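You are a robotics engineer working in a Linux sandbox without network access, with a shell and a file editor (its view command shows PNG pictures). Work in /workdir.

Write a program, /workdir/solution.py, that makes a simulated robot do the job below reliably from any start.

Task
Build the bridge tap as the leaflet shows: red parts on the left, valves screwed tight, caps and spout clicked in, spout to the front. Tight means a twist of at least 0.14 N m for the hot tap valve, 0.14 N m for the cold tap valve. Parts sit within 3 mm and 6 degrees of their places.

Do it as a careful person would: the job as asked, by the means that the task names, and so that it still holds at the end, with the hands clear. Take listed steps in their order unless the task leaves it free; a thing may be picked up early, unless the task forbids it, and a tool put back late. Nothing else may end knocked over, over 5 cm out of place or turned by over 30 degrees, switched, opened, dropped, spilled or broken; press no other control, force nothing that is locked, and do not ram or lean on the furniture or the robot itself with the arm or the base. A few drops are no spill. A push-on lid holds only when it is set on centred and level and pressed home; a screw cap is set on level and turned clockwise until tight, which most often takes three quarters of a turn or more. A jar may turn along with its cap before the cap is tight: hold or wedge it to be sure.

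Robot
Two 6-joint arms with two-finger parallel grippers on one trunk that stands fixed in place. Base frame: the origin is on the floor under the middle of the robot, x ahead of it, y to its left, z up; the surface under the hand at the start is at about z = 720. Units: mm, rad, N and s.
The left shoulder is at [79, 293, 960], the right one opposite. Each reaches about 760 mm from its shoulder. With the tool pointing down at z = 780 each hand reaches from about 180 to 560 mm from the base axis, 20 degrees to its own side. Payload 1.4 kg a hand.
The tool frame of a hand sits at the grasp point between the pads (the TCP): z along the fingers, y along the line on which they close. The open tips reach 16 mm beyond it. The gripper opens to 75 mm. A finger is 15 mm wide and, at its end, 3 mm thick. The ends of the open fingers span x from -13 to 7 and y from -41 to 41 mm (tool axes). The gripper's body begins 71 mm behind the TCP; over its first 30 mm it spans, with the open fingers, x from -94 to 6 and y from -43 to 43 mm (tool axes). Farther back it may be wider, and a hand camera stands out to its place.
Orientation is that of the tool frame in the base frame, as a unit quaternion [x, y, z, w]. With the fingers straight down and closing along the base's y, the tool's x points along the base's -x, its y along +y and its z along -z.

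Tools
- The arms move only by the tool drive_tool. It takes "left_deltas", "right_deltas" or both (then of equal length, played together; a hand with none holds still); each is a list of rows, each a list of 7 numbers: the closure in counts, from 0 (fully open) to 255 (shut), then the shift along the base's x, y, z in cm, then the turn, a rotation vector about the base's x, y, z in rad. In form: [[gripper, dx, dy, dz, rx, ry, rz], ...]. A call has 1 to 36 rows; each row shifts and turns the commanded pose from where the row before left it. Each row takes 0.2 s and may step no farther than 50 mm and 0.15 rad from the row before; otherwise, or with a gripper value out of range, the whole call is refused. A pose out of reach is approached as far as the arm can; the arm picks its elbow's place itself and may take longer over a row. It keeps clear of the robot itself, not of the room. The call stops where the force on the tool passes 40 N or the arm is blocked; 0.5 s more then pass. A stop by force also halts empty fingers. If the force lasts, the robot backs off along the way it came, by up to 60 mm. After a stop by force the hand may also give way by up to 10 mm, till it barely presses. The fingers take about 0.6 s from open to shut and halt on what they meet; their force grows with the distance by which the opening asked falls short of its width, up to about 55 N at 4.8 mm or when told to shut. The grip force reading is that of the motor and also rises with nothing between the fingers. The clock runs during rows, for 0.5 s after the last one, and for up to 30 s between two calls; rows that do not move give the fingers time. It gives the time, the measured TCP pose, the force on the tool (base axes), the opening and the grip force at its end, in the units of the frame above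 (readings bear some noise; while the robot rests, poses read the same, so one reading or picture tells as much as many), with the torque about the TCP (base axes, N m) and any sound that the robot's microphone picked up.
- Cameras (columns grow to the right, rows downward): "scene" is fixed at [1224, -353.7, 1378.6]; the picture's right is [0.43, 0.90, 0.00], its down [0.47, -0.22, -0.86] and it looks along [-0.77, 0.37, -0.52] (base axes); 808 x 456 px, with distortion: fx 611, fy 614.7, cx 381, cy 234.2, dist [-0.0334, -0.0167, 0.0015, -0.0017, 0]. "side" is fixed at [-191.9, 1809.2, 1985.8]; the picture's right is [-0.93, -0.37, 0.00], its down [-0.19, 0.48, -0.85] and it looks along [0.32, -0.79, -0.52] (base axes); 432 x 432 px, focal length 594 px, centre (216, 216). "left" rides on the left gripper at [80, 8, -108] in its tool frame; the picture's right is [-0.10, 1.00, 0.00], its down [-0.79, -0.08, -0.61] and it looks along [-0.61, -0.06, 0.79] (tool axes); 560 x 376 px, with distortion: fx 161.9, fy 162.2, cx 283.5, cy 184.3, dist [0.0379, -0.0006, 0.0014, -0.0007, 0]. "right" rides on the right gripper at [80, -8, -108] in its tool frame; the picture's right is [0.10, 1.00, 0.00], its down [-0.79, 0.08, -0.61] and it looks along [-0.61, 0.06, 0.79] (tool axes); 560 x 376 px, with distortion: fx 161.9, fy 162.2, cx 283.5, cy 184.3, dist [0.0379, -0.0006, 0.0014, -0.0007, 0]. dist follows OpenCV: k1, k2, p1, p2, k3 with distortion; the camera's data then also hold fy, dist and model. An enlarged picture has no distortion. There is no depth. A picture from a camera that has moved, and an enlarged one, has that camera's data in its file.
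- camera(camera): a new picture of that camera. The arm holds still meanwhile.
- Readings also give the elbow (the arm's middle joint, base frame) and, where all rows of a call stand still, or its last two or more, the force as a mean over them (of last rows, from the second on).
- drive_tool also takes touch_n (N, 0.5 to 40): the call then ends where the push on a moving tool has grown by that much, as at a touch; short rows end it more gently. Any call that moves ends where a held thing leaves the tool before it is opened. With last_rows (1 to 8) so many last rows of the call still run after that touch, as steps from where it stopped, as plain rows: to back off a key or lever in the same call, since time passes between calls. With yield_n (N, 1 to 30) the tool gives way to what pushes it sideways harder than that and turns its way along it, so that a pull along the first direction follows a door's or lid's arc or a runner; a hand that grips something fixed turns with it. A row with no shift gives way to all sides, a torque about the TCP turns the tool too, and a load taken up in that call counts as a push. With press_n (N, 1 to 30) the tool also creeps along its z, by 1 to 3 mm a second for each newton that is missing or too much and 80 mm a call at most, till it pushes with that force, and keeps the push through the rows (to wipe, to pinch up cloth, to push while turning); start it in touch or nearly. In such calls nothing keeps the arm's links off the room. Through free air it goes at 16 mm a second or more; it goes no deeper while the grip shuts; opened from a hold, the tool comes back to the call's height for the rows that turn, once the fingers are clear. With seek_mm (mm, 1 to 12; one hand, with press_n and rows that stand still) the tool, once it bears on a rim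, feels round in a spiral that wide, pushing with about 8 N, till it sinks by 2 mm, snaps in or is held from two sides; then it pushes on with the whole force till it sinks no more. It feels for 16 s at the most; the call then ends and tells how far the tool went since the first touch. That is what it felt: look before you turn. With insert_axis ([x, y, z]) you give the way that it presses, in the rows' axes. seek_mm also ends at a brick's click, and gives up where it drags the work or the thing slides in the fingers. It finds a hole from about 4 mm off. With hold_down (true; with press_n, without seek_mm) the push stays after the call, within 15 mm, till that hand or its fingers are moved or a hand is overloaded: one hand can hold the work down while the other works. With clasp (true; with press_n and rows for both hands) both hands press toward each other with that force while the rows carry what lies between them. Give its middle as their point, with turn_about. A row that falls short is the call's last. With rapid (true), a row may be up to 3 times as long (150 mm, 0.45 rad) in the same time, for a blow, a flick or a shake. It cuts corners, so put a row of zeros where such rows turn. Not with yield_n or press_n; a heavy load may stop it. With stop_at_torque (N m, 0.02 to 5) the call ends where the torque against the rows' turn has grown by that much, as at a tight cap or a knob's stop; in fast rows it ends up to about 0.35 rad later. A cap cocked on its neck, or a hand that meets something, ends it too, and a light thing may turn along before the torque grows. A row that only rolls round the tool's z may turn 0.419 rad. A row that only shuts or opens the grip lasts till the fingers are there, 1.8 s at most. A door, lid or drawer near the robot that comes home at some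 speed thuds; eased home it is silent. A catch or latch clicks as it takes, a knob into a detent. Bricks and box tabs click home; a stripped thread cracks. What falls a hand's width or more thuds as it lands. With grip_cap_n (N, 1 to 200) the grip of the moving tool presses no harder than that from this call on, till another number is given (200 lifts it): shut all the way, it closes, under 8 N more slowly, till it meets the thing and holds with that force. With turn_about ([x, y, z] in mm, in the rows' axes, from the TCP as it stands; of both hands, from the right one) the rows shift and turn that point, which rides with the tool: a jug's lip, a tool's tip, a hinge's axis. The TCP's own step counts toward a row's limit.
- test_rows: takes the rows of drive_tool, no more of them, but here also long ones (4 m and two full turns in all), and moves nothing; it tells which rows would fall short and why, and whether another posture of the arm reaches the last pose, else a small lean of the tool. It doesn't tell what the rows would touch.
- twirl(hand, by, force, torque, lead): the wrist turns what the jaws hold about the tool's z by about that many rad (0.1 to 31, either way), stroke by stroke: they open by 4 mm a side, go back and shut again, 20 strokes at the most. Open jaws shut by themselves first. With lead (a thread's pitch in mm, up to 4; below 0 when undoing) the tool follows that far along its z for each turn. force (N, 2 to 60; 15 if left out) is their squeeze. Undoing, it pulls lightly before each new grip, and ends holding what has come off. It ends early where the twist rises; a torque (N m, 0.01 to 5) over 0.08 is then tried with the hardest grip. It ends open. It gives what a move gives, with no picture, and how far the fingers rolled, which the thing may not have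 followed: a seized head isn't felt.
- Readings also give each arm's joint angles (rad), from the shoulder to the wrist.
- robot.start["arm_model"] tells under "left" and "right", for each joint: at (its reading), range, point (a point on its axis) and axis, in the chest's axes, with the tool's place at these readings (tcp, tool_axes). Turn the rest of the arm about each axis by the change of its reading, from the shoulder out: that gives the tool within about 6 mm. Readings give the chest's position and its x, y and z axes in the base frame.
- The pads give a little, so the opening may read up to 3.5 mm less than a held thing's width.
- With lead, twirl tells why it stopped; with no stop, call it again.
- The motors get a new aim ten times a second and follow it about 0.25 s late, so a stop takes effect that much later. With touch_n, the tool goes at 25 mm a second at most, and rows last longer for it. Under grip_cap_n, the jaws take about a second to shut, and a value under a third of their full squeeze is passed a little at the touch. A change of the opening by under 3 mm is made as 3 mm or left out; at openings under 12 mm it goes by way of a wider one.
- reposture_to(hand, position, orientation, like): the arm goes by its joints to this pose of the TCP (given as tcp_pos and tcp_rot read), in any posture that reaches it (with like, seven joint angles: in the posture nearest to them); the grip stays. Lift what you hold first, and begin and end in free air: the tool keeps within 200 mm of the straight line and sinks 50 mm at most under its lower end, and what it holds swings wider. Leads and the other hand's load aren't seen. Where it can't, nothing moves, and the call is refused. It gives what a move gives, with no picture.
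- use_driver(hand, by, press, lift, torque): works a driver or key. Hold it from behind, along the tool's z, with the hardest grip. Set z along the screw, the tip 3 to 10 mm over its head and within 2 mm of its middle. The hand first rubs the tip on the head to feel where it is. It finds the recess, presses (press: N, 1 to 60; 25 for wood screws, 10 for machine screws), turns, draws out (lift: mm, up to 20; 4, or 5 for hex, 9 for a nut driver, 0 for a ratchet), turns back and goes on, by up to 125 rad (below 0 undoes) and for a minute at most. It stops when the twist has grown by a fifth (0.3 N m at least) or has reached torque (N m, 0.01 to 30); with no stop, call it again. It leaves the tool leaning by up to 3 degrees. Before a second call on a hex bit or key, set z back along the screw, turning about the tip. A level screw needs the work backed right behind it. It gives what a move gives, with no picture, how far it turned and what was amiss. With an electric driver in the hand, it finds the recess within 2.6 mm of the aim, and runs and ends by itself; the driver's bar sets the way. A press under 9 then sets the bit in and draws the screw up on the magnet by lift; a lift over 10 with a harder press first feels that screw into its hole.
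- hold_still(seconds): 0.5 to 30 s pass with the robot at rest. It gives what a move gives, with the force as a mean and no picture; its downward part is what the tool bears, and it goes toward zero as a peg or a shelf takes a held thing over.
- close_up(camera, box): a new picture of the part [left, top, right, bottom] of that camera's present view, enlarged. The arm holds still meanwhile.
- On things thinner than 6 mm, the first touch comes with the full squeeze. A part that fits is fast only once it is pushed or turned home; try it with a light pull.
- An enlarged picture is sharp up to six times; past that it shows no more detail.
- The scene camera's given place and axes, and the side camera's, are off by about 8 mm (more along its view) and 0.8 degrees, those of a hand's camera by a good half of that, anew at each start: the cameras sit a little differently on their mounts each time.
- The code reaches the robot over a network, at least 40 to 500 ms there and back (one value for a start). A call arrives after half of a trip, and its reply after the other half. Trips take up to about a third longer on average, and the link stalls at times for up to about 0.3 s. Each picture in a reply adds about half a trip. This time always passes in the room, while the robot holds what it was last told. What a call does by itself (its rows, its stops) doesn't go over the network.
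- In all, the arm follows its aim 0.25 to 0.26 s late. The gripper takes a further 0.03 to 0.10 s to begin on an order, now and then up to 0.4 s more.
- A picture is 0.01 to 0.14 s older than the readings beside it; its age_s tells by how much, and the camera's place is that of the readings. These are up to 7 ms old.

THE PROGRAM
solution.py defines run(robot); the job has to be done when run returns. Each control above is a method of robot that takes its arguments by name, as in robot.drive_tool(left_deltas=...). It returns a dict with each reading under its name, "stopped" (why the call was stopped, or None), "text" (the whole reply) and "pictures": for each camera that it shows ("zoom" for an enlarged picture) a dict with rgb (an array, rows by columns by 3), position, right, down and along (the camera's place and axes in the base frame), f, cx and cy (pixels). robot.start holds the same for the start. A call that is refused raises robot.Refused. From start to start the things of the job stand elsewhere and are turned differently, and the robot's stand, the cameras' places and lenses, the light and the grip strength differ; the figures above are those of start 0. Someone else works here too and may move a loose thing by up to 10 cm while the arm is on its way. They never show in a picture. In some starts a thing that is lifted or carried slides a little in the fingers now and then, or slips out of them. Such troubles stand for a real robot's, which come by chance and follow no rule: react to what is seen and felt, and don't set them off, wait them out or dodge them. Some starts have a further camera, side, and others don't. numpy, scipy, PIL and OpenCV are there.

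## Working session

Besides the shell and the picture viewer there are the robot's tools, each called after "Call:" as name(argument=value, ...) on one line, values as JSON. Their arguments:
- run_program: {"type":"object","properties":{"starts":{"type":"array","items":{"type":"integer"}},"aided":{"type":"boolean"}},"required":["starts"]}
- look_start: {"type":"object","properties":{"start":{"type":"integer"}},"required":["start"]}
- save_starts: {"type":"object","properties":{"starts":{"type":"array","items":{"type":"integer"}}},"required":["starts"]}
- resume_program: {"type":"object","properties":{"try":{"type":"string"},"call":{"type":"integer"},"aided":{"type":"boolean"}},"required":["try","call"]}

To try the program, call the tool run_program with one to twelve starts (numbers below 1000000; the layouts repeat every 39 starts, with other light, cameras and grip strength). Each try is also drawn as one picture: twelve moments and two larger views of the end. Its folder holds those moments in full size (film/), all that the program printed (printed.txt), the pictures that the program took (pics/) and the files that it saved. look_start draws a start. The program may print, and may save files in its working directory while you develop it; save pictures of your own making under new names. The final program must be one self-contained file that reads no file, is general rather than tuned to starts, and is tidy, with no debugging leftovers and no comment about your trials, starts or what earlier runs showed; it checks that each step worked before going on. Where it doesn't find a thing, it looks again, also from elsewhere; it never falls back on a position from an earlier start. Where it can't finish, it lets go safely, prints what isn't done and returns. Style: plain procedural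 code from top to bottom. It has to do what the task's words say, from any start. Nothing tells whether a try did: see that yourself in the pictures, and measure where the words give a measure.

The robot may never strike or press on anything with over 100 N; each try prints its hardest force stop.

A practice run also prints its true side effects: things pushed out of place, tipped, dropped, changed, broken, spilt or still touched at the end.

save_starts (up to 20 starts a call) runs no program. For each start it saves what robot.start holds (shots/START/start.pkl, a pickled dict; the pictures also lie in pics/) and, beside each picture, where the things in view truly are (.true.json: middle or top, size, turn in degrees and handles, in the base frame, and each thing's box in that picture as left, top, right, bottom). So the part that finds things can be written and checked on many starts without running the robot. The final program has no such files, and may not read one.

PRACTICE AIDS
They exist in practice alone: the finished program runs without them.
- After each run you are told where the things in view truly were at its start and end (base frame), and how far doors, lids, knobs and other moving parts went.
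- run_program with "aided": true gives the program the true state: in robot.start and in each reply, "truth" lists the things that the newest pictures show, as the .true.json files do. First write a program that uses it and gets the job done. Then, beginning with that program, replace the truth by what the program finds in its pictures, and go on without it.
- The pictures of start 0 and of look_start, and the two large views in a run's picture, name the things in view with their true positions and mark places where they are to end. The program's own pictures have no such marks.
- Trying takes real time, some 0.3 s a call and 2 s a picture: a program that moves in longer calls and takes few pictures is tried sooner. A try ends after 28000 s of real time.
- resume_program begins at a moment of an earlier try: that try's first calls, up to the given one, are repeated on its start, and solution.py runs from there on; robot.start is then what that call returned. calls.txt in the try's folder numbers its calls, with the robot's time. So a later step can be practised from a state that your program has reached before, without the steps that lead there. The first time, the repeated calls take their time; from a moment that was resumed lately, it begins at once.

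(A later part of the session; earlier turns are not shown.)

```bash
cd /workdir; ls; ls dev; wc -l dev/p_*.py
```

```text
dev
lay.py
lg.sh
mont.py
pics
runs
shots
solution.py
start0
truth_all.txt
__pycache__
b.py
base0.py
build.py
c1.py
c2.py
c3.py
cal_fits.pkl
dbg.py
dims.json
dims.py
ed.py
exp_insert.py
fake.py
final.py
fits_body.pkl
fits_bush.pkl
fits_cap.pkl
fits_deck.pkl
fits_flange.pkl
fits_handle.pkl
fits_shroud.pkl
fits_spout.pkl
fits_valve.pkl
fk.py
head.txt
hooks.py
kin.py
old
p_arm.py
p_find.py
p_fit.py
p_hold.py
p_main.py
p_math.py
p_parts.py
p_plan.py
p_see.py
p_solid.py
p_stage.py
p_start.py
p_work.py
plot.py
refine.py
stub.py
sv.py
t1.py
t2.py
t3.py
t4.py
trace_print.py
wrapper.py
   146 dev/p_arm.py
   260 dev/p_find.py
   117 dev/p_fit.py
   351 dev/p_hold.py
   128 dev/p_main.py
    86 dev/p_math.py
   129 dev/p_parts.py
   242 dev/p_plan.py
   132 dev/p_see.py
   179 dev/p_solid.py
   166 dev/p_stage.py
    84 dev/p_start.py
   102 dev/p_work.py
  2122 total
```

```bash
cd /workdir/dev; cat p_math.py p_solid.py p_fit.py
```

```text
import itertools

import numpy as np
import cv2
from scipy.optimize import least_squares
from scipy.spatial import ConvexHull
from scipy.spatial.transform import Rotation

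X, Y, Z = np.eye(3)


# ---------------------------------------------------------------- poses (4 x 4, mm)

def unit(v):
    return np.asarray(v, float) / (np.linalg.norm(v) + 1e-12)


def rot(vector):
    return cv2.Rodrigues(np.array(vector, float))[0]


def rotvec(R):
    return Rotation.from_matrix(R).as_rotvec()


def pose(p=(0, 0, 0), R=None):
    T = np.eye(4)
    T[:3, 3] = p
    if R is not None:
        T[:3, :3] = R
    return T


def inv(T):
    return pose(-T[:3, :3].T @ T[:3, 3], T[:3, :3].T)


def apply(T, points):
    points = np.asarray(points, float)
    if T.ndim == 3:
        return points @ T[:, :3, :3].transpose(0, 2, 1) + (T[:, :3, 3] if points.ndim == 1 else T[:, None, :3, 3])
    return points @ T[:3, :3].T + T[:3, 3]


def shifted(T, by):
    return pose(by) @ T


def turned(T, vector, about):
    R = rot(vector)
    return pose(about - R @ about, R) @ T


def swing(a, b):
    """The smallest rotation vector that takes direction a to direction b."""
    a, b = unit(a), unit(b)
    c = np.cross(a, b)
    if np.linalg.norm(c) < 1e-9:
        return np.zeros(3) if a @ b > 0 else np.pi * unit(np.cross(a, Y if abs(a[0]) > .9 else X))
    return unit(c) * np.arctan2(np.linalg.norm(c), a @ b)


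def wrap(angle, period=2 * np.pi):
    return (angle + period / 2) % period - period / 2


def heading(v):
    return np.arctan2(v[1], v[0])


def lean(T):
    return np.arccos(np.clip(T[2, 2], -1, 1))


def spin(angle):
    return pose(R=rot(Z * angle))


def between(A, B, share):
    return pose(A[:3, 3] + share * (B - A)[:3, 3], rot(share * rotvec(B[:3, :3] @ A[:3, :3].T)) @ A[:3, :3])


def tool_pose(p, azimuth, pitch):
    """The tool at p, leaning from straight down by pitch toward the azimuth."""
    return pose(p, rot(Z * azimuth) @ rot(-Y * pitch) @ np.diag([-1., 1, -1]))
from hooks import log, show, mark, trace  # dev
from p_math import *

# ---------------------------------------------------------------- solids and their outlines

def lathe(profile, origin=(0, 0, 0), axis=Z, seen=True):
    """A turned solid. The profile runs anticlockwise through (radius, height, is the corner a visible line)."""
    a = np.array(profile, float)
    d = np.diff(a[:, :2], axis=0)
    length = np.linalg.norm(d, axis=1)
    along = d / length[:, None]
    normal = np.c_[along[:, 1], -along[:, 0]]
    T = pose(origin, rot(swing(Z, axis)))
    mid = (a[:, 1].max() + a[:, 1].min()) / 2
    return dict(T=T, rz=a[:, :2], line=a[:, 2] > 0, along=along, normal=normal, length=length, seen=seen,
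                level=(normal * a[:-1, :2]).sum(1), middle=apply(T, [0, 0, mid]),
                reach=np.hypot(a[:, 0], a[:, 1] - mid).max())


def hull(points, seen=True, lined=True):
    """The convex solid round these points. Without lined, only its silhouette shows."""
    points = np.array(points, float)
    h = ConvexHull(points)
    face, corner = np.nonzero(h.neighbors > np.arange(len(h.neighbors))[:, None])
    other = h.neighbors[face, corner]
    bent = (h.equations[face, :3] * h.equations[other, :3]).sum(1) < .9999
    face, corner, other = face[bent], corner[bent], other[bent]
    middle = points.mean(0)
    return dict(T=np.eye(4), normal=h.equations[:, :3], level=-h.equations[:, 3], seen=seen, lined=lined,
                start=points[h.simplices[face, (corner + 1) % 3]], end=points[h.simplices[face, (corner + 2) % 3]],
                faces=np.c_[face, other], middle=middle, reach=np.linalg.norm(points - middle, axis=1).max())


def box(x0, x1, y0, y1, z0, z1, seen=True):
    return hull([(x, y, z) for x in (x0, x1) for y in (y0, y1) for z in (z0, z1)], seen)


def moved(solids, T, seen=True):
    return [dict(s, T=T @ s['T'], middle=apply(T, s['middle']), seen=seen and s['seen']) for s in solids]


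def spread(lengths, step):
    """For pieces of these lengths: the piece and the fraction along it of evenly spaced samples."""
    count = np.maximum(1, np.round(lengths / step)).astype(int)
    piece = np.repeat(np.arange(len(count)), count)
    return piece, (np.arange(len(piece)) - (np.cumsum(count) - count)[piece] + .5) / count[piece]


def solid_outline(s, eye, step):
    """Points, tangents and outward directions of the lines that one solid shows to an eye (its own frame)."""
    if 'rz' not in s:
        facing = (s['normal'] @ eye > s['level'])[s['faces']].sum(1)
        shown = facing > 0 if s['lined'] else facing == 1
        start, run = s['start'][shown], (s['end'] - s['start'])[shown]
        length = np.linalg.norm(run, axis=1)
        i, t = spread(length, step)
        return start[i] + t[:, None] * run[i], (run / length[:, None])[i], s['normal'][s['faces'][shown]].sum(1)[i]
    rz, normal = s['rz'], s['normal']
    away, bearing = np.hypot(eye[0], eye[1]), heading(eye)
    i, t = spread(2 * np.pi * rz[:, 0], step)
    angle = 2 * np.pi * t
    before, after = np.maximum(i - 1, 0), np.minimum(i, len(normal) - 1)
    if np.allclose(rz[0], rz[-1]):
        before = (i - 1) % len(normal)
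    front = [normal[k, 0] * away * np.cos(angle) + normal[k, 1] * eye[2] > s['level'][k] for k in (before, after)]
    keep = ((front[0] != front[1]) | (s['line'][i] & front[0])) & (rz[i, 0] > 1) & (i < len(rz) - 1)
    rings = np.c_[rz[i], angle, np.zeros((len(i), 2)), np.ones(len(i)), normal[before] + normal[after]][keep]
    with np.errstate(divide='ignore', invalid='ignore'):
        graze = (s['level'] - normal[:, 1] * eye[2]) / (normal[:, 0] * away)
    k = np.flatnonzero((np.abs(graze) < 1) & (normal[:, 0] > 0) & (s['length'] > .4 * step))
    i, t = spread(s['length'][k], step)
    k = k[i]
    flank = np.c_[rz[k] + s['along'][k] * (t * s['length'][k])[:, None], np.arccos(graze[k]), s['along'][k],
                  np.zeros(len(k)), normal[k]]
    r, z, angle, dr, dz, around, nr, nz = np.r_[rings, flank, flank * [1, 1, -1, 1, 1, 1, 1, 1]].T
    c, n = np.cos(angle + bearing), np.sin(angle + bearing)
    return np.c_[r * c, r * n, z], np.c_[dr * c - around * n, dr * n + around * c, dz], np.c_[nr * c, nr * n, nz]


def hidden(solids, points, eye):
    """Which points have one of the solids between them and the eye."""
    out = np.zeros(len(points), bool)
    rays = eye - points
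    span = np.linalg.norm(rays, axis=1)
    rays = rays / span[:, None]
    for s in solids:
        to = s['middle'] - points
        ahead = np.clip((to * rays).sum(1), 0, span)
        k = np.flatnonzero(~out & (((to - ahead[:, None] * rays) ** 2).sum(1) < s['reach'] ** 2))
        if not len(k):
            continue
        p, d = apply(inv(s['T']), points[k]), rays[k] @ s['T'][:3, :3]
        with np.errstate(divide='ignore', invalid='ignore'):
            if 'rz' in s:
                nr, nz = s['normal'].T
                g, h = s['level'] - nz * p[:, 2:], -nz * d[:, 2:]
                a = nr ** 2 * (d[:, :2] ** 2).sum(1)[:, None] - h * h
                b = nr ** 2 * (p[:, :2] * d[:, :2]).sum(1)[:, None] - g * h
                c = nr ** 2 * (p[:, :2] ** 2).sum(1)[:, None] - g * g
                root = np.sqrt(b * b - a * c + 1e-9)
                for t in ((-b - root) / a, (-b + root) / a):
                    r = np.hypot(p[:, :1] + t * d[:, :1], p[:, 1:2] + t * d[:, 1:2]) - s['rz'][:-1, 0]
                    z = p[:, 2:] + t * d[:, 2:] - s['rz'][:-1, 1]
                    on = r * s['along'][:, 0] + z * s['along'][:, 1]
                    hit = (t > 0) & (t < span[k, None]) & (on >= 0) & (on <= s['length']) & (abs(r * nr + z * nz) < .05)
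                    out[k] |= hit.any(1)
            else:
                rate = d @ s['normal'].T
                t = (s['level'] - p @ s['normal'].T) / (rate + 1e-12)
                enter, leave = np.where(rate < 0, t, 0).max(1), np.where(rate >= 0, t, 1e9).min(1)
                out[k] |= (enter < leave) & (enter < span[k])
    return out


def outline(solids, T, view, screens=(), gap=6):
    """The visible lines of a thing at pose T, about gap pixels apart: points and tangents in the thing's frame."""
    eye = apply(inv(T), view['T'][:3, 3])
    found = []
    for s in solids:
        if s['seen']:
            step = gap * max(np.linalg.norm(s['middle'] - eye), 90) / view['f']
            p, t, n = solid_outline(s, apply(inv(s['T']), eye), step)
            found.append(np.c_[apply(s['T'], p), t @ s['T'][:3, :3].T, n @ s['T'][:3, :3].T])
    found = np.concatenate(found)
    found = found[in_view(view, apply(T, found[:, :3]), 3)]
    lifted = found[:, :3] + .25 * found[:, 6:]
    found = found[~hidden(list(solids) + moved(screens, inv(T)), lifted, eye)]
    return found[:, :3], found[:, 3:6]


def project(view, points):
    c = apply(inv(view['T']), points)
    return c[..., :2] / np.maximum(c[..., 2:], 1) * view['f'] + view['c'], c[..., 2]


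def in_view(view, points, margin=0):
    uv, depth = project(view, points)
    return (depth > 20) & (uv >= margin).all(-1) & (uv <= np.array(view['rgb'].shape[1::-1]) - 1 - margin).all(-1)


def distance(solids, points, far=40):
    """How far points are from the nearest of the solids (below 0 inside one), up to far."""
    flat = points.reshape(-1, 3)
    out = np.full(len(flat), float(far))
    low, high = flat.min(0), flat.max(0)
    for s in solids:
        span = s['reach'] + far
        if (s['middle'] < low - span).any() or (s['middle'] > high + span).any():
            continue
        k = np.flatnonzero(((flat - s['middle']) ** 2).sum(1) < span ** 2)
        p = apply(inv(s['T']), flat[k])
        if 'rz' in s:
            r, z = np.hypot(p[:, :1], p[:, 1:2]) - s['rz'][:-1, 0], p[:, 2:] - s['rz'][:-1, 1]
            on = r * s['along'][:, 0] + z * s['along'][:, 1]
            off = r * s['normal'][:, 0] + z * s['normal'][:, 1]
            d = np.sqrt((off ** 2 + (on - np.clip(on, 0, s['length'])) ** 2).min(1))
            rise = s['along'][:, 1] * s['length']
            d[(((z >= 0) != (z >= rise)) & (off * rise < 0)).sum(1) % 2 == 1] *= -1
        else:
            d = (p @ s['normal'].T - s['level']).max(1)
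        out[k] = np.minimum(out[k], d)
    return out.reshape(points.shape[:-1])


def skin(solids, step):
    """Points about a step apart over the solids: on the edges of flat-sided ones, all round turned ones."""
    found = []
    for s in solids:
        if 'rz' in s:
            i, t = spread(s['length'], step)
            ring = np.r_[s['rz'][i] + s['along'][i] * (t * s['length'][i])[:, None], s['rz'][s['line']]]
            i, t = spread(2 * np.pi * ring[:, 0], step)
            p = np.c_[ring[i, 0] * np.cos(2 * np.pi * t), ring[i, 0] * np.sin(2 * np.pi * t), ring[i, 1]]
        else:
            run = s['end'] - s['start']
            i, t = spread(np.linalg.norm(run, axis=1), step)
            p = np.r_[s['start'], s['end'], s['start'][i] + t[:, None] * run[i]]
        found.append(apply(s['T'], p))
    found = np.concatenate(found)
    return found[np.unique(np.round(found / (.6 * step)), axis=0, return_index=True)[1]]
from p_solid import *

# ---------------------------------------------------------------- fitting outlines to pictures

def make_view(picture):
    """A picture without distortion, with its camera pose and its maps of colour edges."""
    axes = np.array([picture['right'], picture['down'], picture['along']], float).T
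    u, _, v = np.linalg.svd(axes)
    rgb = np.asarray(picture['rgb'], np.float32)
    tone = np.sqrt(cv2.GaussianBlur(rgb, (0, 0), .9) + 8) * 16
    r, g, b = cv2.split(tone)
    layers = cv2.merge([(r + g + b) * .25, (r + g) * .6 - b * 1.2, (r - g) * 1.1])
    dx, dy = cv2.Sobel(layers, -1, 1, 0, scale=.125), cv2.Sobel(layers, -1, 0, 1, scale=.125)
    xx, yy, xy = (dx * dx).sum(2), (dy * dy).sum(2), (dx * dy).sum(2)
    faint = max(1.0, 5 * float(np.percentile(xx + yy, 30)))
    return dict(T=pose(picture['position'], u @ v), f=float(picture['f']), rgb=rgb,
                c=np.array([picture['cx'], picture['cy']], float) - .5,
                edges=cv2.merge([xx - yy, 2 * xy, xx + yy]) / faint)


def sample(image, uv):
    flat = np.ascontiguousarray(uv.reshape(len(uv), -1, 2), np.float32)
    return cv2.remap(image, flat, None, cv2.INTER_LINEAR).reshape(uv.shape[:-1] + image.shape[2:])


def across(view, T, points, tangents):
    """Pixels of outline points, and the picture's directions across the outline there."""
    uv = project(view, apply(T, points))[0]
    d = project(view, apply(T, points + .1 * tangents))[0] - uv
    d /= np.linalg.norm(d, axis=1)[:, None] + 1e-9
    return uv, np.c_[-d[:, 1], d[:, 0]]


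def edges_near(view, uv, normal, reach):
    """Offsets and weights of the like-directed edges on a short line across each outline point."""
    steps = np.arange(-reach - 1, reach + 2)
    e = sample(view['edges'], uv[:, None] + normal[:, None] * steps[:, None])
    aligned = e[..., 0] * (normal[:, :1] ** 2 - normal[:, 1:] ** 2) + e[..., 1] * 2 * normal[:, :1] * normal[:, 1:]
    size = np.sqrt(np.maximum(aligned + e[..., 2], 0) / 2)
    a, b, c = size[:, :-2], size[:, 1:-1], size[:, 2:]
    peak = (b >= a) & (b > c)
    weight = np.clip(aligned / (e[..., 2] + 2), 0, 1)[:, 1:-1] ** 3 * peak
    return steps[1:-1] + .5 * (a - c) / np.where(peak, a - 2 * b + c, -1) * peak, weight


def pixel_rates(view, T, points, normal, pivot):
    """How fast outline points cross the picture as the thing shifts, and turns about the pivot."""
    world = apply(T, points)
    c = apply(inv(view['T']), world)
    g = np.c_[normal, -(normal * c[:, :2]).sum(1) / c[:, 2]] * (view['f'] / c[:, 2:]) @ view['T'][:3, :3].T
    return np.c_[g, np.cross(world - pivot, g)]


def fit(solids, T, views, doubt, pivot=None, screens=(), reach=8, prior=None):
    """Moves a thing from pose T till its outline lies on the edges of the views. doubt is the spread of the prior
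    pose (three shifts, three turns about the pivot). Gives the pose, the share of outline found and the spread left."""
    prior = T if prior is None else prior
    local = np.zeros(3) if pivot is None else pivot
    stiffness = np.diag(1 / np.square(doubt))
    share, info = 0.0, stiffness
    for width in [w for w in (reach, reach / 2) if w > 3] + [3, 2]:
        pivot, rates, offsets, weights = apply(T, local), [], [], []
        for view in views:
            points, tangents = outline(solids, T, view, screens)
            if len(points) > 8:
                uv, normal = across(view, T, points, tangents)
                offset, weight = edges_near(view, uv, normal, int(1.5 * width) + 1)
                rates.append(pixel_rates(view, T, points, normal, pivot))
                offsets.append(offset)
                weights.append(weight)
        if not rates:
            return T, 0.0, np.array(doubt, float)
        rates, offsets, weights = map(np.concatenate, (rates, offsets, weights))
        off = np.r_[pivot - apply(prior, local), rotvec(T[:3, :3] @ prior[:3, :3].T)]
        step = np.zeros(6)
        for sigma in width * np.array([.6, .5, .42, .36, .3, .3]):
            miss = offsets - (rates @ step)[:, None]
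            belief = weights * np.exp(-.5 * (miss / sigma) ** 2)
            total = belief.sum(1)
            trust = total / (total + .15) / (3 * sigma ** 2)
            info = rates.T @ (rates * trust[:, None]) + stiffness
            pull = rates.T @ (trust * (belief * miss).sum(1) / (total + 1e-9)) - stiffness @ (off + step)
            step += np.linalg.solve(info, pull)
        share = float((weights * np.exp(-.5 * (offsets - (rates @ step)[:, None]) ** 2)).max(1).mean())
        T = shifted(turned(T, step[3:], pivot), step[:3])
    return T, share, np.sqrt(np.diag(np.linalg.inv(info)))


def coarse_map(view, blur):
    if ('coarse', blur) not in view:
        e = view['edges']
        soft = e[..., :2] / (e[..., 2:] + 6 + cv2.GaussianBlur(e[..., 2], (0, 0), 2.5)[..., None])
        view['coarse', blur] = cv2.GaussianBlur(soft, (0, 0), blur * .7)
    return view['coarse', blur]


def slide(solids, T, view, radius, pivot, screens=(), blur=2, keep=1):
    """The best places for a thing when it is slid across the view by up to radius (mm): (score, pose) each."""
    points, tangents = outline(solids, T, view, screens)
    if len(points) < 12:
        return []
    some = np.linspace(0, len(points) - 1, min(len(points), 220)).astype(int)
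    uv, n = across(view, T, points[some], tangents[some])
    scale = view['f'] / project(view, apply(T, pivot))[1]
    half = int(radius * scale / blur) + 1
    edge = half * blur
    field = coarse_map(view, blur)
    padded = cv2.copyMakeBorder(field, edge, edge + 1, edge, edge + 1, cv2.BORDER_CONSTANT)
    score = np.zeros((2 * half + 1, 2 * half + 1, 2), np.float32)
    wanted = np.c_[n[:, 0] ** 2 - n[:, 1] ** 2, 2 * n[:, 0] * n[:, 1]].astype(np.float32)
    for (u, v), w in zip(np.round(uv).astype(int), wanted):
        score += padded[v:v + 2 * edge + 1:blur, u:u + 2 * edge + 1:blur] * w
    score = score.sum(2) / len(uv)
    v, u = np.nonzero(score >= cv2.dilate(score, np.ones((5, 5), np.uint8)))
    best = np.argsort(-score[v, u])[:keep]
    return [(float(score[v[k], u[k]]), shifted(T, view['T'][:3, :2] @ [u[k] - half, v[k] - half] * blur / scale))
            for k in best]
```

```bash
cd /workdir/dev; cat p_arm.py p_parts.py p_see.py
```

```text
from p_fit import *

# ---------------------------------------------------------------- the arms

# Joints: yaw, shoulder, elbow, wrist pitch, wrist yaw, roll. At zero the upper arm stands up and the tool points down.
LINKS = np.array([[20, 0, 0], [0, 0, 264], [245, 0, 60], [0, 0, -74], [0, 0, 0], [-44, 0, -166.3]])
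AXES = np.array([Z, Y, Y, Y, X, Z])
LOWEST = np.array([-2.58, -1.53, -1.53, -3.10, -1.53, -2.05])
HIGHEST = np.array([2.58, 2.05, 1.48, -.035, 1.53, 2.05])
ZERO = np.array([0, 0, 1, 1, 1, 0]) * np.pi / 2
SIGNS = dict(left=np.array([-1, 1, 1, 1, 1, 1]), right=np.array([1, 1, 1, 1, -1, -1]))
FRICTION = np.array([.009, .0035, .012, .012, .0145, .0135])  # by how much a sliding joint trails its command
LEVERAGE = np.array([0, 5.5e-5, 1.3e-5, 7e-5, 0, 0])  # and how much more for each mm that the hand stands out from it
DROOP = np.array([.0008, .003, .003, .001, -.001, .0008])
STIFFNESS = np.array([80, 80, 80, 10, 10, 10]) * 1000.0
FLIP = np.diag([-1., 1, -1])

ARMS = {}
WORLD = dict(clicked=False, stopped=None)


def forward(arm, q):
    """The tool's pose for these joints, and how its point and turn change with each."""
    R, p, points, axes = np.eye(3), arm['hub'], [], []
    for angle, axis, link in zip(q, AXES, LINKS):
        points.append(p)
        axes.append(R @ axis)
        R = R @ rot(axis * angle)
        p = p + R @ link
    return pose(p, R @ FLIP), np.c_[np.cross(axes, p - np.array(points)), axes].T


def inverse(arm, T):
    """The joints for one pose or many; not a number where the arm is too short."""
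    R = T[..., :3, :3] @ FLIP
    w = T[..., :3, 3] - R @ LINKS[5] - arm['hub']
    yaw = np.arctan2(w[..., 1], w[..., 0])
    c, s = np.cos(yaw)[..., None], np.sin(yaw)[..., None]
    ahead, aside = c * R[..., 0, :] + s * R[..., 1, :], c * R[..., 1, :] - s * R[..., 0, :]
    pitch = wrap(np.arctan2(ahead[..., 2], R[..., 2, 2]) + 1) - 1
    r = np.hypot(w[..., 0], w[..., 1]) - LINKS[0, 0] - LINKS[3, 2] * np.sin(pitch)
    z = w[..., 2] - LINKS[3, 2] * np.cos(pitch)
    upper, fore = LINKS[1, 2], np.linalg.norm(LINKS[2])
    with np.errstate(invalid='ignore'):
        bend = np.arccos((r * r + z * z - upper ** 2 - fore ** 2) / (2 * upper * fore))
    shoulder = np.arctan2(r, z) - np.arctan2(fore * np.sin(bend), upper + fore * np.cos(bend))
    elbow = bend - np.arctan2(LINKS[2, 0], LINKS[2, 2])
    return np.stack([yaw, shoulder, elbow, pitch - shoulder - elbow, -np.arcsin(np.clip(aside[..., 2], -1, 1)),
                     np.arctan2(aside[..., 0], aside[..., 1])], -1)


def take_readings(reply):
    for hand, arm in ARMS.items():
        q = (np.array(reply[hand + '_joint angles'])[[0, 1, 3, 4, 5, 6]] - ZERO) * SIGNS[hand]
        T, J = forward(arm, q)
        arm['q'] = q + np.linalg.pinv(J[:3]) @ (reply[hand + '_tcp_pos'] - T[:3, 3])
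        arm['gap'] = reply[hand + '_finger_gap']
        arm['force'] = np.r_[reply[hand + '_contact_force'], reply[hand + '_torque']]
    WORLD['reply'] = reply
    return reply


def set_up_arms(robot):
    WORLD['robot'] = robot
    chest = np.array(robot.start['chest position'], float)
    for hand, y in (('left', 300), ('right', -300)):
        ARMS[hand] = dict(hand=hand, hub=chest.round() + [60, y, 0], grip=0, slack=np.zeros((2, 6)), load=None)
    take_readings(robot.start)
    for arm in ARMS.values():
        arm['aim'] = forward(arm, arm['q'])[0]


def send(arm, aims, **options):
    """Plays commanded joint sets, one a row (more rows where a step is too long). Tells whether all were played."""
    rows, last = [], arm['aim']
    for q in aims:
        T = forward(arm, np.clip(q, LOWEST + .005, HIGHEST - .005))[0]
        shift, turn = T[:3, 3] - last[:3, 3], rotvec(T[:3, :3] @ last[:3, :3].T)
        count = int(max(np.linalg.norm(shift) / 49, np.linalg.norm(turn) / .147)) + 1
        rows += [[arm['grip']] + (np.r_[shift / 10, turn] / count).tolist()] * count
        last = T
    arm['aim'] = last
    for part in np.array_split(rows, (len(rows) + 35) // 36):
        part = [[int(row[0])] + row[1:].tolist() for row in part]
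        reply = take_readings(WORLD['robot'].drive_tool(**{arm['hand'] + '_deltas': part}, **options))
        WORLD['stopped'] = reply['stopped']
        WORLD['clicked'] |= any(word in line for line in reply['text'].split('\n') if 'heard' in line
                                for word in ('snap', 'click'))
        if reply['stopped'] or 'out of reach' in reply['text']:
            regain(arm)
            return False
    return True


def regain(arm):
    """After a stop or a row that fell short, gives the arm a known command again."""
    T = forward(arm, np.clip(at_rest(arm, arm['q']), LOWEST + .005, HIGHEST - .005))[0]
    try:
        reply = take_readings(WORLD['robot'].reposture_to(
            hand=arm['hand'], position=T[:3, 3].tolist(), orientation=Rotation.from_matrix(T[:3, :3]).as_quat().tolist(),
            like=list(WORLD['reply'][arm['hand'] + '_joint angles'])))
        arm['aim'] = forward(arm, arm['q'])[0] if reply['stopped'] else T
    except WORLD['robot'].Refused:
        arm['aim'] = forward(arm, arm['q'])[0]


def command(arm, q, side=0, push=np.zeros(6)):
    """What to command so that the joints come to q, each sliding to the given side (0: at rest) against its friction,
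    while the tool bears its load and puts a force and torque (N, N mm) on the work."""
    T, J = forward(arm, q)
    load = np.zeros(6)
    if arm['load']:
        weight, centre = arm['load']
        load = weight * J.T @ np.r_[Z, np.cross(T[:3, :3] @ centre, Z)] / STIFFNESS
    levers = J.T @ np.r_[Z, np.cross(T[:3, :3] @ [-44, 0, -110], Z)]
    band = FRICTION + LEVERAGE * np.abs(levers) + .06 * np.abs(load) + (arm['slack'][0] - arm['slack'][1]) / 2
    return q - DROOP + arm['slack'].mean(0) + side * band + load + J.T @ push / STIFFNESS


def at_rest(arm, q):
    """The command that leaves the joints at q. Under a load it lets friction bear a share, to stay near the tool."""
    lead = np.linalg.norm((forward(arm, command(arm, q))[0] - forward(arm, q)[0])[:3, 3])
    return command(arm, q, np.clip((lead - 35) / 30, 0, .75) * np.array([0, 1, .4, .5, 0, 0]))


def follow(arm, path, learn=True, push=np.zeros(6), **options):
    """Takes the joints through a path, and learns their friction from where they end."""
    if not np.isfinite(path).all():
        return False
    side, last, aims = np.zeros(6), arm['q'], []
    for q in path:
        side = np.clip(side + (q - last) / .0012, -1, 1)
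        aims.append(command(arm, q, side, push))
        last = q
    before = arm['q']  # dev
    done = send(arm, aims + aims[-1:] * 2 + [at_rest(arm, last)], **options)
    trace(arm, before, last, side, aims[-1], learn, len(aims))  # dev
    if done and learn:
        miss = np.clip(last - arm['q'], -.012, .012) * .2
        arm['slack'] = np.clip(arm['slack'] + miss * np.array([side > .99, side < -.99]), -.012, .012)
    return done


def eased(count):
    t = np.arange(1, count + 1) / count
    return t * t * (3 - 2 * t)
from p_solid import *

# ---------------------------------------------------------------- the kit, each part upright on its own origin

TABLE, BOARD = -48, -30  # heights under the deck's top
BOARD_MIDDLE, BOARD_HALF = np.array([-20, 0]), np.array([165, 400])
PAD = np.array([0, 0, 9.])  # the point between the finger pads that grips


def make_deck():
    solids = [box(-54.3, 54.3, -139.3, 139.3, -29.3, -.4)]
    for y in (-90, 90):
        solids.append(lathe([(9.9, 0, 1), (9.9, 30.5, 0), (7, 34, 1), (5.4, 34, 1), (5.4, 10, 0), (0, 10, 0)], (0, y, 0)))
        solids.append(lathe([(6.4, -1, 0), (6.4, .1, 1), (0, .1, 0)], (-42, y, 0)))
    return solids


def make_body():
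    pillar = [(10.9, 20, 0), (10.9, 0, 1), (16.7, 0, 1), (16.7, 4, 1), (15, 7.3, 0), (15, 25.4, 0), (17.5, 32, 0),
              (17.5, 48.4, 0), (16, 55, 0), (16, 56, 1), (16, 63, 1), (18, 65.7, 1), (18, 70, 1), (10.2, 70, 1),
              (10.2, 50, 0), (0, 50, 0)]
    boss = [(0, 26, 0), (12.5, 26, 0), (15.75, 32.2, 0), (15.75, 73.7, 0), (17.4, 75, 1), (17.4, 78, 1), (12.6, 78, 1),
            (12.6, 50, 0), (0, 50, 0)]
    return [lathe([(9.65, -75, 0), (9.65, 75, 0)], (0, 0, 40.2), Y), lathe(boss), lathe(pillar, 90 * Y), lathe(pillar, -90 * Y)]


def make_valve():
    nut = [(13.34 * np.cos(a), 13.34 * np.sin(a), z) for a in np.arange(6) * np.pi / 3 for z in (0, 12)]
    return [hull(nut), lathe([(0, -20, 0), (8.5, -20, 1), (9.7, -18.5, 0), (9.7, 0, 0)]),
            lathe([(10.4, 12, 0), (10.4, 12.5, 1), (7.7, 12.5, 1), (7.7, 19.9, 1), (4.1, 19.9, 1), (4.1, 46.1, 0),
                   (3, 48, 1), (0, 48, 0)])]


def make_handle():
    spoke = [(3.9, 11.3, 0), (3.2, 19.9, 0)] + [(5.5 * np.cos(a), 25.5 + 5.5 * np.sin(a), 0) for a in (-.5, 0, .5, 1, 1.57)]
    hub = lathe([(4.6, 0, 1), (11.3, 0, 1), (11.3, 13.75, 1), (10, 16, 1), (4.6, 16, 1), (4.6, 0, 1)])
    return [hub] + [lathe(spoke, 8.15 * Z, way) for way in (X, Y, -X, -Y)]


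def make_spout():
    stem = [(0, 0, 0), (9.3, 0, 1), (9.8, 2.9, 0), (9.8, 23.5, 1), (14, 23.5, 1), (14, 29.7, 0), (11, 37.7, 1),
            (9.7, 37.7, 1), (9.7, 143.5, 0)]
    outlet = [(0, 110.9, 0), (11.25, 110.9, 1), (11.25, 126.1, 1), (9.7, 128.4, 0), (9.7, 143.5, 0)]
    bend = [np.array([60 * np.cos(a) - 60, 0, 143.5 + 60 * np.sin(a)]) for a in np.linspace(0, np.pi, 13)]
    return [lathe(stem), lathe(outlet, -120 * X)] + [lathe([(9.7, 0, 0), (9.7, np.linalg.norm(b - a), 0)], a, b - a)
                                                     for a, b in zip(bend, bend[1:])]


def make_kind(solids, weight, order, entry, clear, catch, grips):
    """weight: in N. order: into how many like positions the part turns (0: round). entry, clear: at what height over
    its seat it first bears, and is free to move aside. catch: how far off it still enters. grips: the width, the
    pads' height (or the frame of what they take), the range of the tool's lean in degrees and, if only some will do,
    the sides from which it may come."""
    count = order if order in (1, 4) else 24
    turns = [spin(a) for a in np.arange(count) * 2 * np.pi / count]
    sides = np.arange(24) * np.pi / 12 if order == 1 else [np.pi / 4]
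    holds = [((at if np.ndim(at) else pose(at * Z)) @ tool_pose(0 * Z, side, np.radians(degrees)) @ pose(-PAD), width)
             for width, at, first, last, *only in grips for degrees in np.arange(first, last + 1, 7.5)
             for side in only or sides]
    points = skin(solids, 9)
    return dict(solids=solids, weight=weight, order=order, entry=entry, clear=clear, catch=catch, skin=points,
                paint=skin(solids, 4), tip=points[:, 2].min() * Z, middle=(points.min(0) + points.max(0)) / 2,
                centre=points.mean(0), turns=np.array(turns), holds=np.array([h[0] for h in holds]),
                widths=np.array([h[1] for h in holds]))


FLANGE = [(10.9, 0, 1), (27, 0, 1), (27, 7.85, 1), (22, 10.1, 0), (16, 12, 0), (10.9, 12, 1), (10.9, 0, 1)]
SHROUD = [(14.2, 0, 1), (18.5, 0, 1), (18.5, 12.4, 0), (16.9, 17, 0), (12.2, 24, 1), (8.4, 24, 1), (8.4, 14, 1),
          (14.2, 14, 1), (14.2, 0, 1)]
CAP = [(0, 0, 0), (11, 0, 1), (11, 9.1, 0), (9.1, 10.3, 0), (8.8, 10.3, 1), (5.4, 11.6, 0), (0, 12.2, 0)]
BUSH = [(10.2, 0, 1), (11, 0, 1), (12.6, 1.5, 0), (12.6, 26, 1), (16, 26, 1), (16, 35, 1), (10.2, 35, 1), (10.2, 0, 1)]
NECK = pose([-60, 0, 203.5], rot(Y * np.pi / 2))
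BOSS_ENDS = [(52, pose([-4 * way, 0, 52], rot(Y * way * np.pi / 2)), -37.5, 37.5, np.pi / 2, -np.pi / 2) for way in (1, -1)]

KINDS = dict(
    flange=make_kind([lathe(FLANGE)], .5, 0, 34, 34, 3.5, [(54, 11.3, -45, 67.5), (54, 1, 112.5, 225)]),
    body=make_kind(make_body(), 5.7, 1, 22, 22, 3, [(35, 63, -112.5, 112.5)] + BOSS_ENDS),
    valve=make_kind(make_valve(), .7, 6, 20, 20, 1.7, [(8.2, 33, -120, 120), (19.4, -10, 75, 285)]),
    shroud=make_kind([lathe(SHROUD)], .3, 0, 12, 48, 1.4,
                     [(37, 11.8, -45, 67.5), (37, 6, 75, 105), (37, 3, 112.5, 225), (37, 6, 232.5, 307.5)]),
    handle=make_kind(make_handle(), .4, 4, 24, 24, 1.6, [(22.6, 16, -45, 67.5)]),
    cap=make_kind([lathe(CAP)], .1, 0, 7.2, 8, 1.4,
                  [(22, 11.3, -45, 67.5), (22, 5, 75, 105), (22, 1, 112.5, 225), (22, 5, 232.5, 307.5)]),
    bush=make_kind([lathe(BUSH)], .3, 0, 26, 26, 1.6, [(32, 37, -45, 67.5), (25.2, 10, 75, 307.5)]),
    spout=make_kind(make_spout(), 2.5, 1, 23.5, 23.5, 1.3,
                    [(19.4, 76, 52.5, 112.5), (19.4, 92, 45, 75), (19.4, 120, 52.5, 127.5), (19.4, NECK, 30, 150),
                     (19.4, NECK, 210, 330)]))
DECK = make_deck()


def make_fingers(gap):
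    solids = []
    for side in (1, -1):
        tip = [(6.1, 0, 16), (6.1, 2.8, 16), (6.5, 0, 15.6), (6.5, 2.8, 15.6), (-5.7, 0, 16), (-5.7, 2.8, 16)]
        knee = [(6.5, .7, -11.1), (6.5, 7.6, -11.1), (-29, .7, -11.1), (-29, 4.6, -11.1)]
        root = [(6.5, 2.3, -40), (6.5, 19.7, -40), (-53.7, 2.8, -40), (-53.7, 13.7, -40)]
        for corners in (tip + knee, knee + root):
            s = hull((np.array(corners) + Y * gap / 2) * [1, side, 1], lined=False)
            outer = (s['start'][:, 2] != s['end'][:, 2]) | (s['start'][:, 2] > 10)
            solids.append(dict(s, start=s['start'][outer], end=s['end'][outer], faces=s['faces'][outer]))
    return solids


def make_gripper(gap):
    solids = make_fingers(gap) + [box(-94, 6, -43, 43, -90, -71, False),
                                  lathe([(0, -195, 0), (30, -195, 0), (30, -90, 0), (0, -90, 0)], -44 * X, seen=False)]
    for side in (1, -1):
        corners = [(x, side * (gap / 2 + y), z) for y in (2, 25) for x, z in ((6.5, -40), (-54, -40), (6.5, -71), (-94, -71))]
        solids.append(hull(corners, False))
    return solids


def make_feelers():
    """Points over the hand: place in the tool's frame, share of the opening that shifts it, room that it needs."""
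    rows = []
    for side in (1, -1):
        for z, thick, room in ((15.6, 2.8, 1), (8, 4.2, 1.5), (0, 5.6, 2.5), (-11, 7.6, 3), (-25, 13.5, 4), (-40, 20, 5),
                               (-55, 25, 6), (-71, 25, 6)):
            far = -5.7 - .857 * (16 - z) if z > -50 else -94 + 1.2 * (z + 71)
            for x in np.linspace(6.2, far, 2 + int((6 - far) / 30)):
                rows += [(x, side * y, z, side / 2, room) for y in (0, thick)]
    rows += [(x, y, z, 0, 6) for x in (6, -44, -94) for y in (-43, -14, 14, 43) for z in (-71, -90)]
    rows += [(-44, 0, z, 0, 38) for z in (-120, -160, -195)] + [(x, 0, -120, 0, 12) for x in (5, 30, 55)]
    rows += [(88 - .61 * a + .79 * b, y, -118 + .79 * a + .61 * b, 0, 4)
             for a in (-12, 12) for b in (-12, 12) for y in (-20, -7, 7, 20)]
    return np.array(rows, float)


FEELERS = make_feelers()
from p_arm import *
from p_parts import *

# ---------------------------------------------------------------- where the hands truly are

POSTURE = np.array([0, .3, 0, -1, 0, 0])
ARM_DOUBT = np.r_[np.full(6, .03), np.full(6, .006), 6, 6, 6, .012, .012, .012, 2, 2, 2]


def set_up_cameras(robot):
    for hand, arm in ARMS.items():
        picture = robot.start['pictures'][hand]
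        arm['optics'] = {key: picture[key] for key in ('f', 'fy', 'cx', 'cy', 'dist')}
        arm['size'] = np.array(picture['rgb'].shape[1::-1], float)
        arm['mount'] = inv(forward(arm, arm['q'])[0]) @ make_view(picture)['T']
        arm.update(lens=arm['mount'], errors=np.zeros(21), sightings={}, part=None)


def lens_on_wrist(arm, errors):
    return arm['mount'] @ pose(errors[12:15], rot(errors[15:18]))


def camera_pose(arm, q, errors):
    """errors: the joints' offsets and scales, the camera's shift and turn on its mount, the shift of the arm's foot."""
    T = forward(arm, q + errors[:6] + errors[6:12] * (q - POSTURE))[0]
    return shifted(T, errors[18:]) @ lens_on_wrist(arm, errors)


def tool(arm, q=None):
    return camera_pose(arm, arm['q'] if q is None else q, arm['errors']) @ inv(arm['lens'])


def joints(arm, T):
    """The joint readings at which the tool truly has the pose (or poses) T."""
    e = arm['errors']
    q = inverse(arm, pose(-e[18:]) @ T @ (arm['lens'] @ inv(lens_on_wrist(arm, e))))
    return (q - e[:6] + e[6:12] * POSTURE) / (1 + e[6:12])


def calibrate():
    """Finds the errors of both arms, and the level deck's place, that best explain all sightings of the deck."""
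    def deck(x):
        return pose(x[42:45], rot(Z * x[45]))

    def misses(x):
        found = []
        for arm, errors in zip(ARMS.values(), x[:42].reshape(2, 21)):
            found.append(errors / ARM_DOUBT)
            for q, seen in arm['sightings'].items():
                D = inv(deck(x)) @ camera_pose(arm, np.array(q), errors) @ seen
                found.append(np.r_[D[:3, 3] / .7, rotvec(D[:3, :3]) / .003])
        return np.concatenate(found)

    x = np.r_[ARMS['left']['errors'], ARMS['right']['errors'], WORLD['deck'][:3, 3], heading(WORLD['deck'][:3, 0])]
    scale = np.r_[ARM_DOUBT, ARM_DOUBT, 5, 5, 5, .01]
    for loss in ('linear', 'cauchy'):
        x = least_squares(misses, x, x_scale=scale, loss=loss, f_scale=2.5, max_nfev=6).x
    ARMS['left']['errors'], ARMS['right']['errors'], WORLD['deck'] = x[:21], x[21:42], deck(x)
    log('calibrated', [len(a['sightings']) for a in ARMS.values()], 'rms', np.sqrt(np.mean(misses(x) ** 2)), 'deck', x[42:])  # dev


# ---------------------------------------------------------------- pictures

def pixels(arm, camera, points):
    c = apply(inv(camera), points)
    o = arm['optics']
    x = c[..., :2] / np.maximum(c[..., 2:], 20)
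    r2 = np.minimum((x * x).sum(-1, keepdims=True), 6)
    return x * (1 + o['dist'][0] * r2 + o['dist'][1] * r2 * r2) * [o['f'], o['fy']] + [o['cx'], o['cy']]


def look(arm, points, margin=8):
    """An enlarged picture from the hand's camera that takes in these points, and margin (mm) round them."""
    camera = camera_pose(arm, arm['q'], arm['errors'])
    uv = np.clip(pixels(arm, camera, points), 0, arm['size'])
    extra = margin * arm['optics']['f'] / np.linalg.norm(np.mean(points, 0) - camera[:3, 3])
    size = arm['size'] * np.clip(((np.ptp(uv, axis=0) + 2 * extra) / arm['size']).max(), .17, 1)
    corner = np.clip((uv.min(0) + uv.max(0) - size) / 2, 0, arm['size'] - size)
    reply = WORLD['robot'].close_up(camera=arm['hand'], box=[int(v) for v in np.r_[corner, corner + size]])
    view = make_view(reply['pictures']['zoom'])
    view.update(T=camera, q=arm['q'], tool=tool(arm), hand=moved(make_gripper(arm['gap']), tool(arm), False))
    return view


def seek(solids, T, views, doubt, pivot, screens=(), radius=8, twists=()):
    """Fits a thing that is near pose T, also from other places across the first view and under the given twists."""
    starts = [T]
    for twist in [np.zeros(3), *twists]:
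        found = slide(solids, turned(T, twist, apply(T, pivot)), views[0], radius, pivot, screens, 3, 1 if len(twists) else 2)
        starts += [S for _, S in found]
    fits = [fit(solids, S, views, doubt, pivot, screens, 10) for S in starts]
    best = max(range(len(fits)), key=lambda k: fits[k][1] + .02 * (k == 0))
    return fits[best][:2]


def sight_fingers(arm):
    """Finds how the camera truly sits behind the open fingers."""
    fingers = make_fingers(arm['gap'])
    view = look(arm, apply(tool(arm), [(6, -46, 16), (6, 46, 16), (-15, -46, -15), (-15, 46, -15)]), 6)
    view['T'] = arm['mount']
    nearer = [shifted(np.eye(4), arm['mount'][:3, 2] * d) for d in (-8, 0, 8)]
    T, share = max((seek(fingers, S, [view], [8, 8, 8, .006, .002, .006], PAD, radius=18) for S in nearer), key=lambda f: f[1])
    show(view, [(fingers, T)], 'fingers %.2f %s' % (share, T[:3, 3].round(1)))  # dev
    if share > arm.get('lens_share', .4):
        arm['lens'], arm['lens_share'] = inv(T) @ arm['mount'], share
    return share > .62


def fit_deck(view, starts, radius):
    """The deck's best pose in a picture, sought round each of the starts, and how well it fits there (0 to 1)."""
    found = [(score, S) for T in starts for score, S in slide(DECK, T, view, radius, np.zeros(3), view['hand'], 3)
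             if len(outline(DECK, S, view, view['hand'])[0]) > 100]
    fits = [(starts[0], 0)]
    for _, T in sorted(found, key=lambda f: -f[0])[:14]:
        for reach in (14, 8):
            T, share, _ = fit(DECK, T, [view], [30, 30, 30, .06, .06, .06], None, view['hand'], reach)
        details = fit(DECK[1:], T, [view], [.01] * 3 + [1e-5] * 3, None, view['hand'] + moved(DECK[:1], T), 2)[1]
        fits.append((T, (share + details) / 2))
    return max(fits, key=lambda f: f[1])


def sight_deck(arm, view, radius):
    """Enters a picture of the bare deck as a sighting for the calibration, or betters it if it is one already.
    radius: how far (mm) the deck may be from where it is thought to be."""
    D = view['T'] @ inv(camera_pose(arm, view['q'], arm['errors'])) @ WORLD['deck']
    starts = [shifted(turned(D, turn * radius / 900, D[:3, 3]), view['T'][:3, 2] * farther * radius / 3)
              for turn in np.array(list(itertools.product((0, -1, 1), repeat=3))) for farther in (0, -1, 1)]
    T, share = fit_deck(view, starts, radius)
    show(view, [(DECK, T)], 'deck %.2f %s' % (share, (T - D)[:3, 3].round(1)))  # dev
    if share > view.get('share', .42):
        view['share'] = share
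        arm['sightings'][tuple(view['q'])] = inv(view['T']) @ T
```

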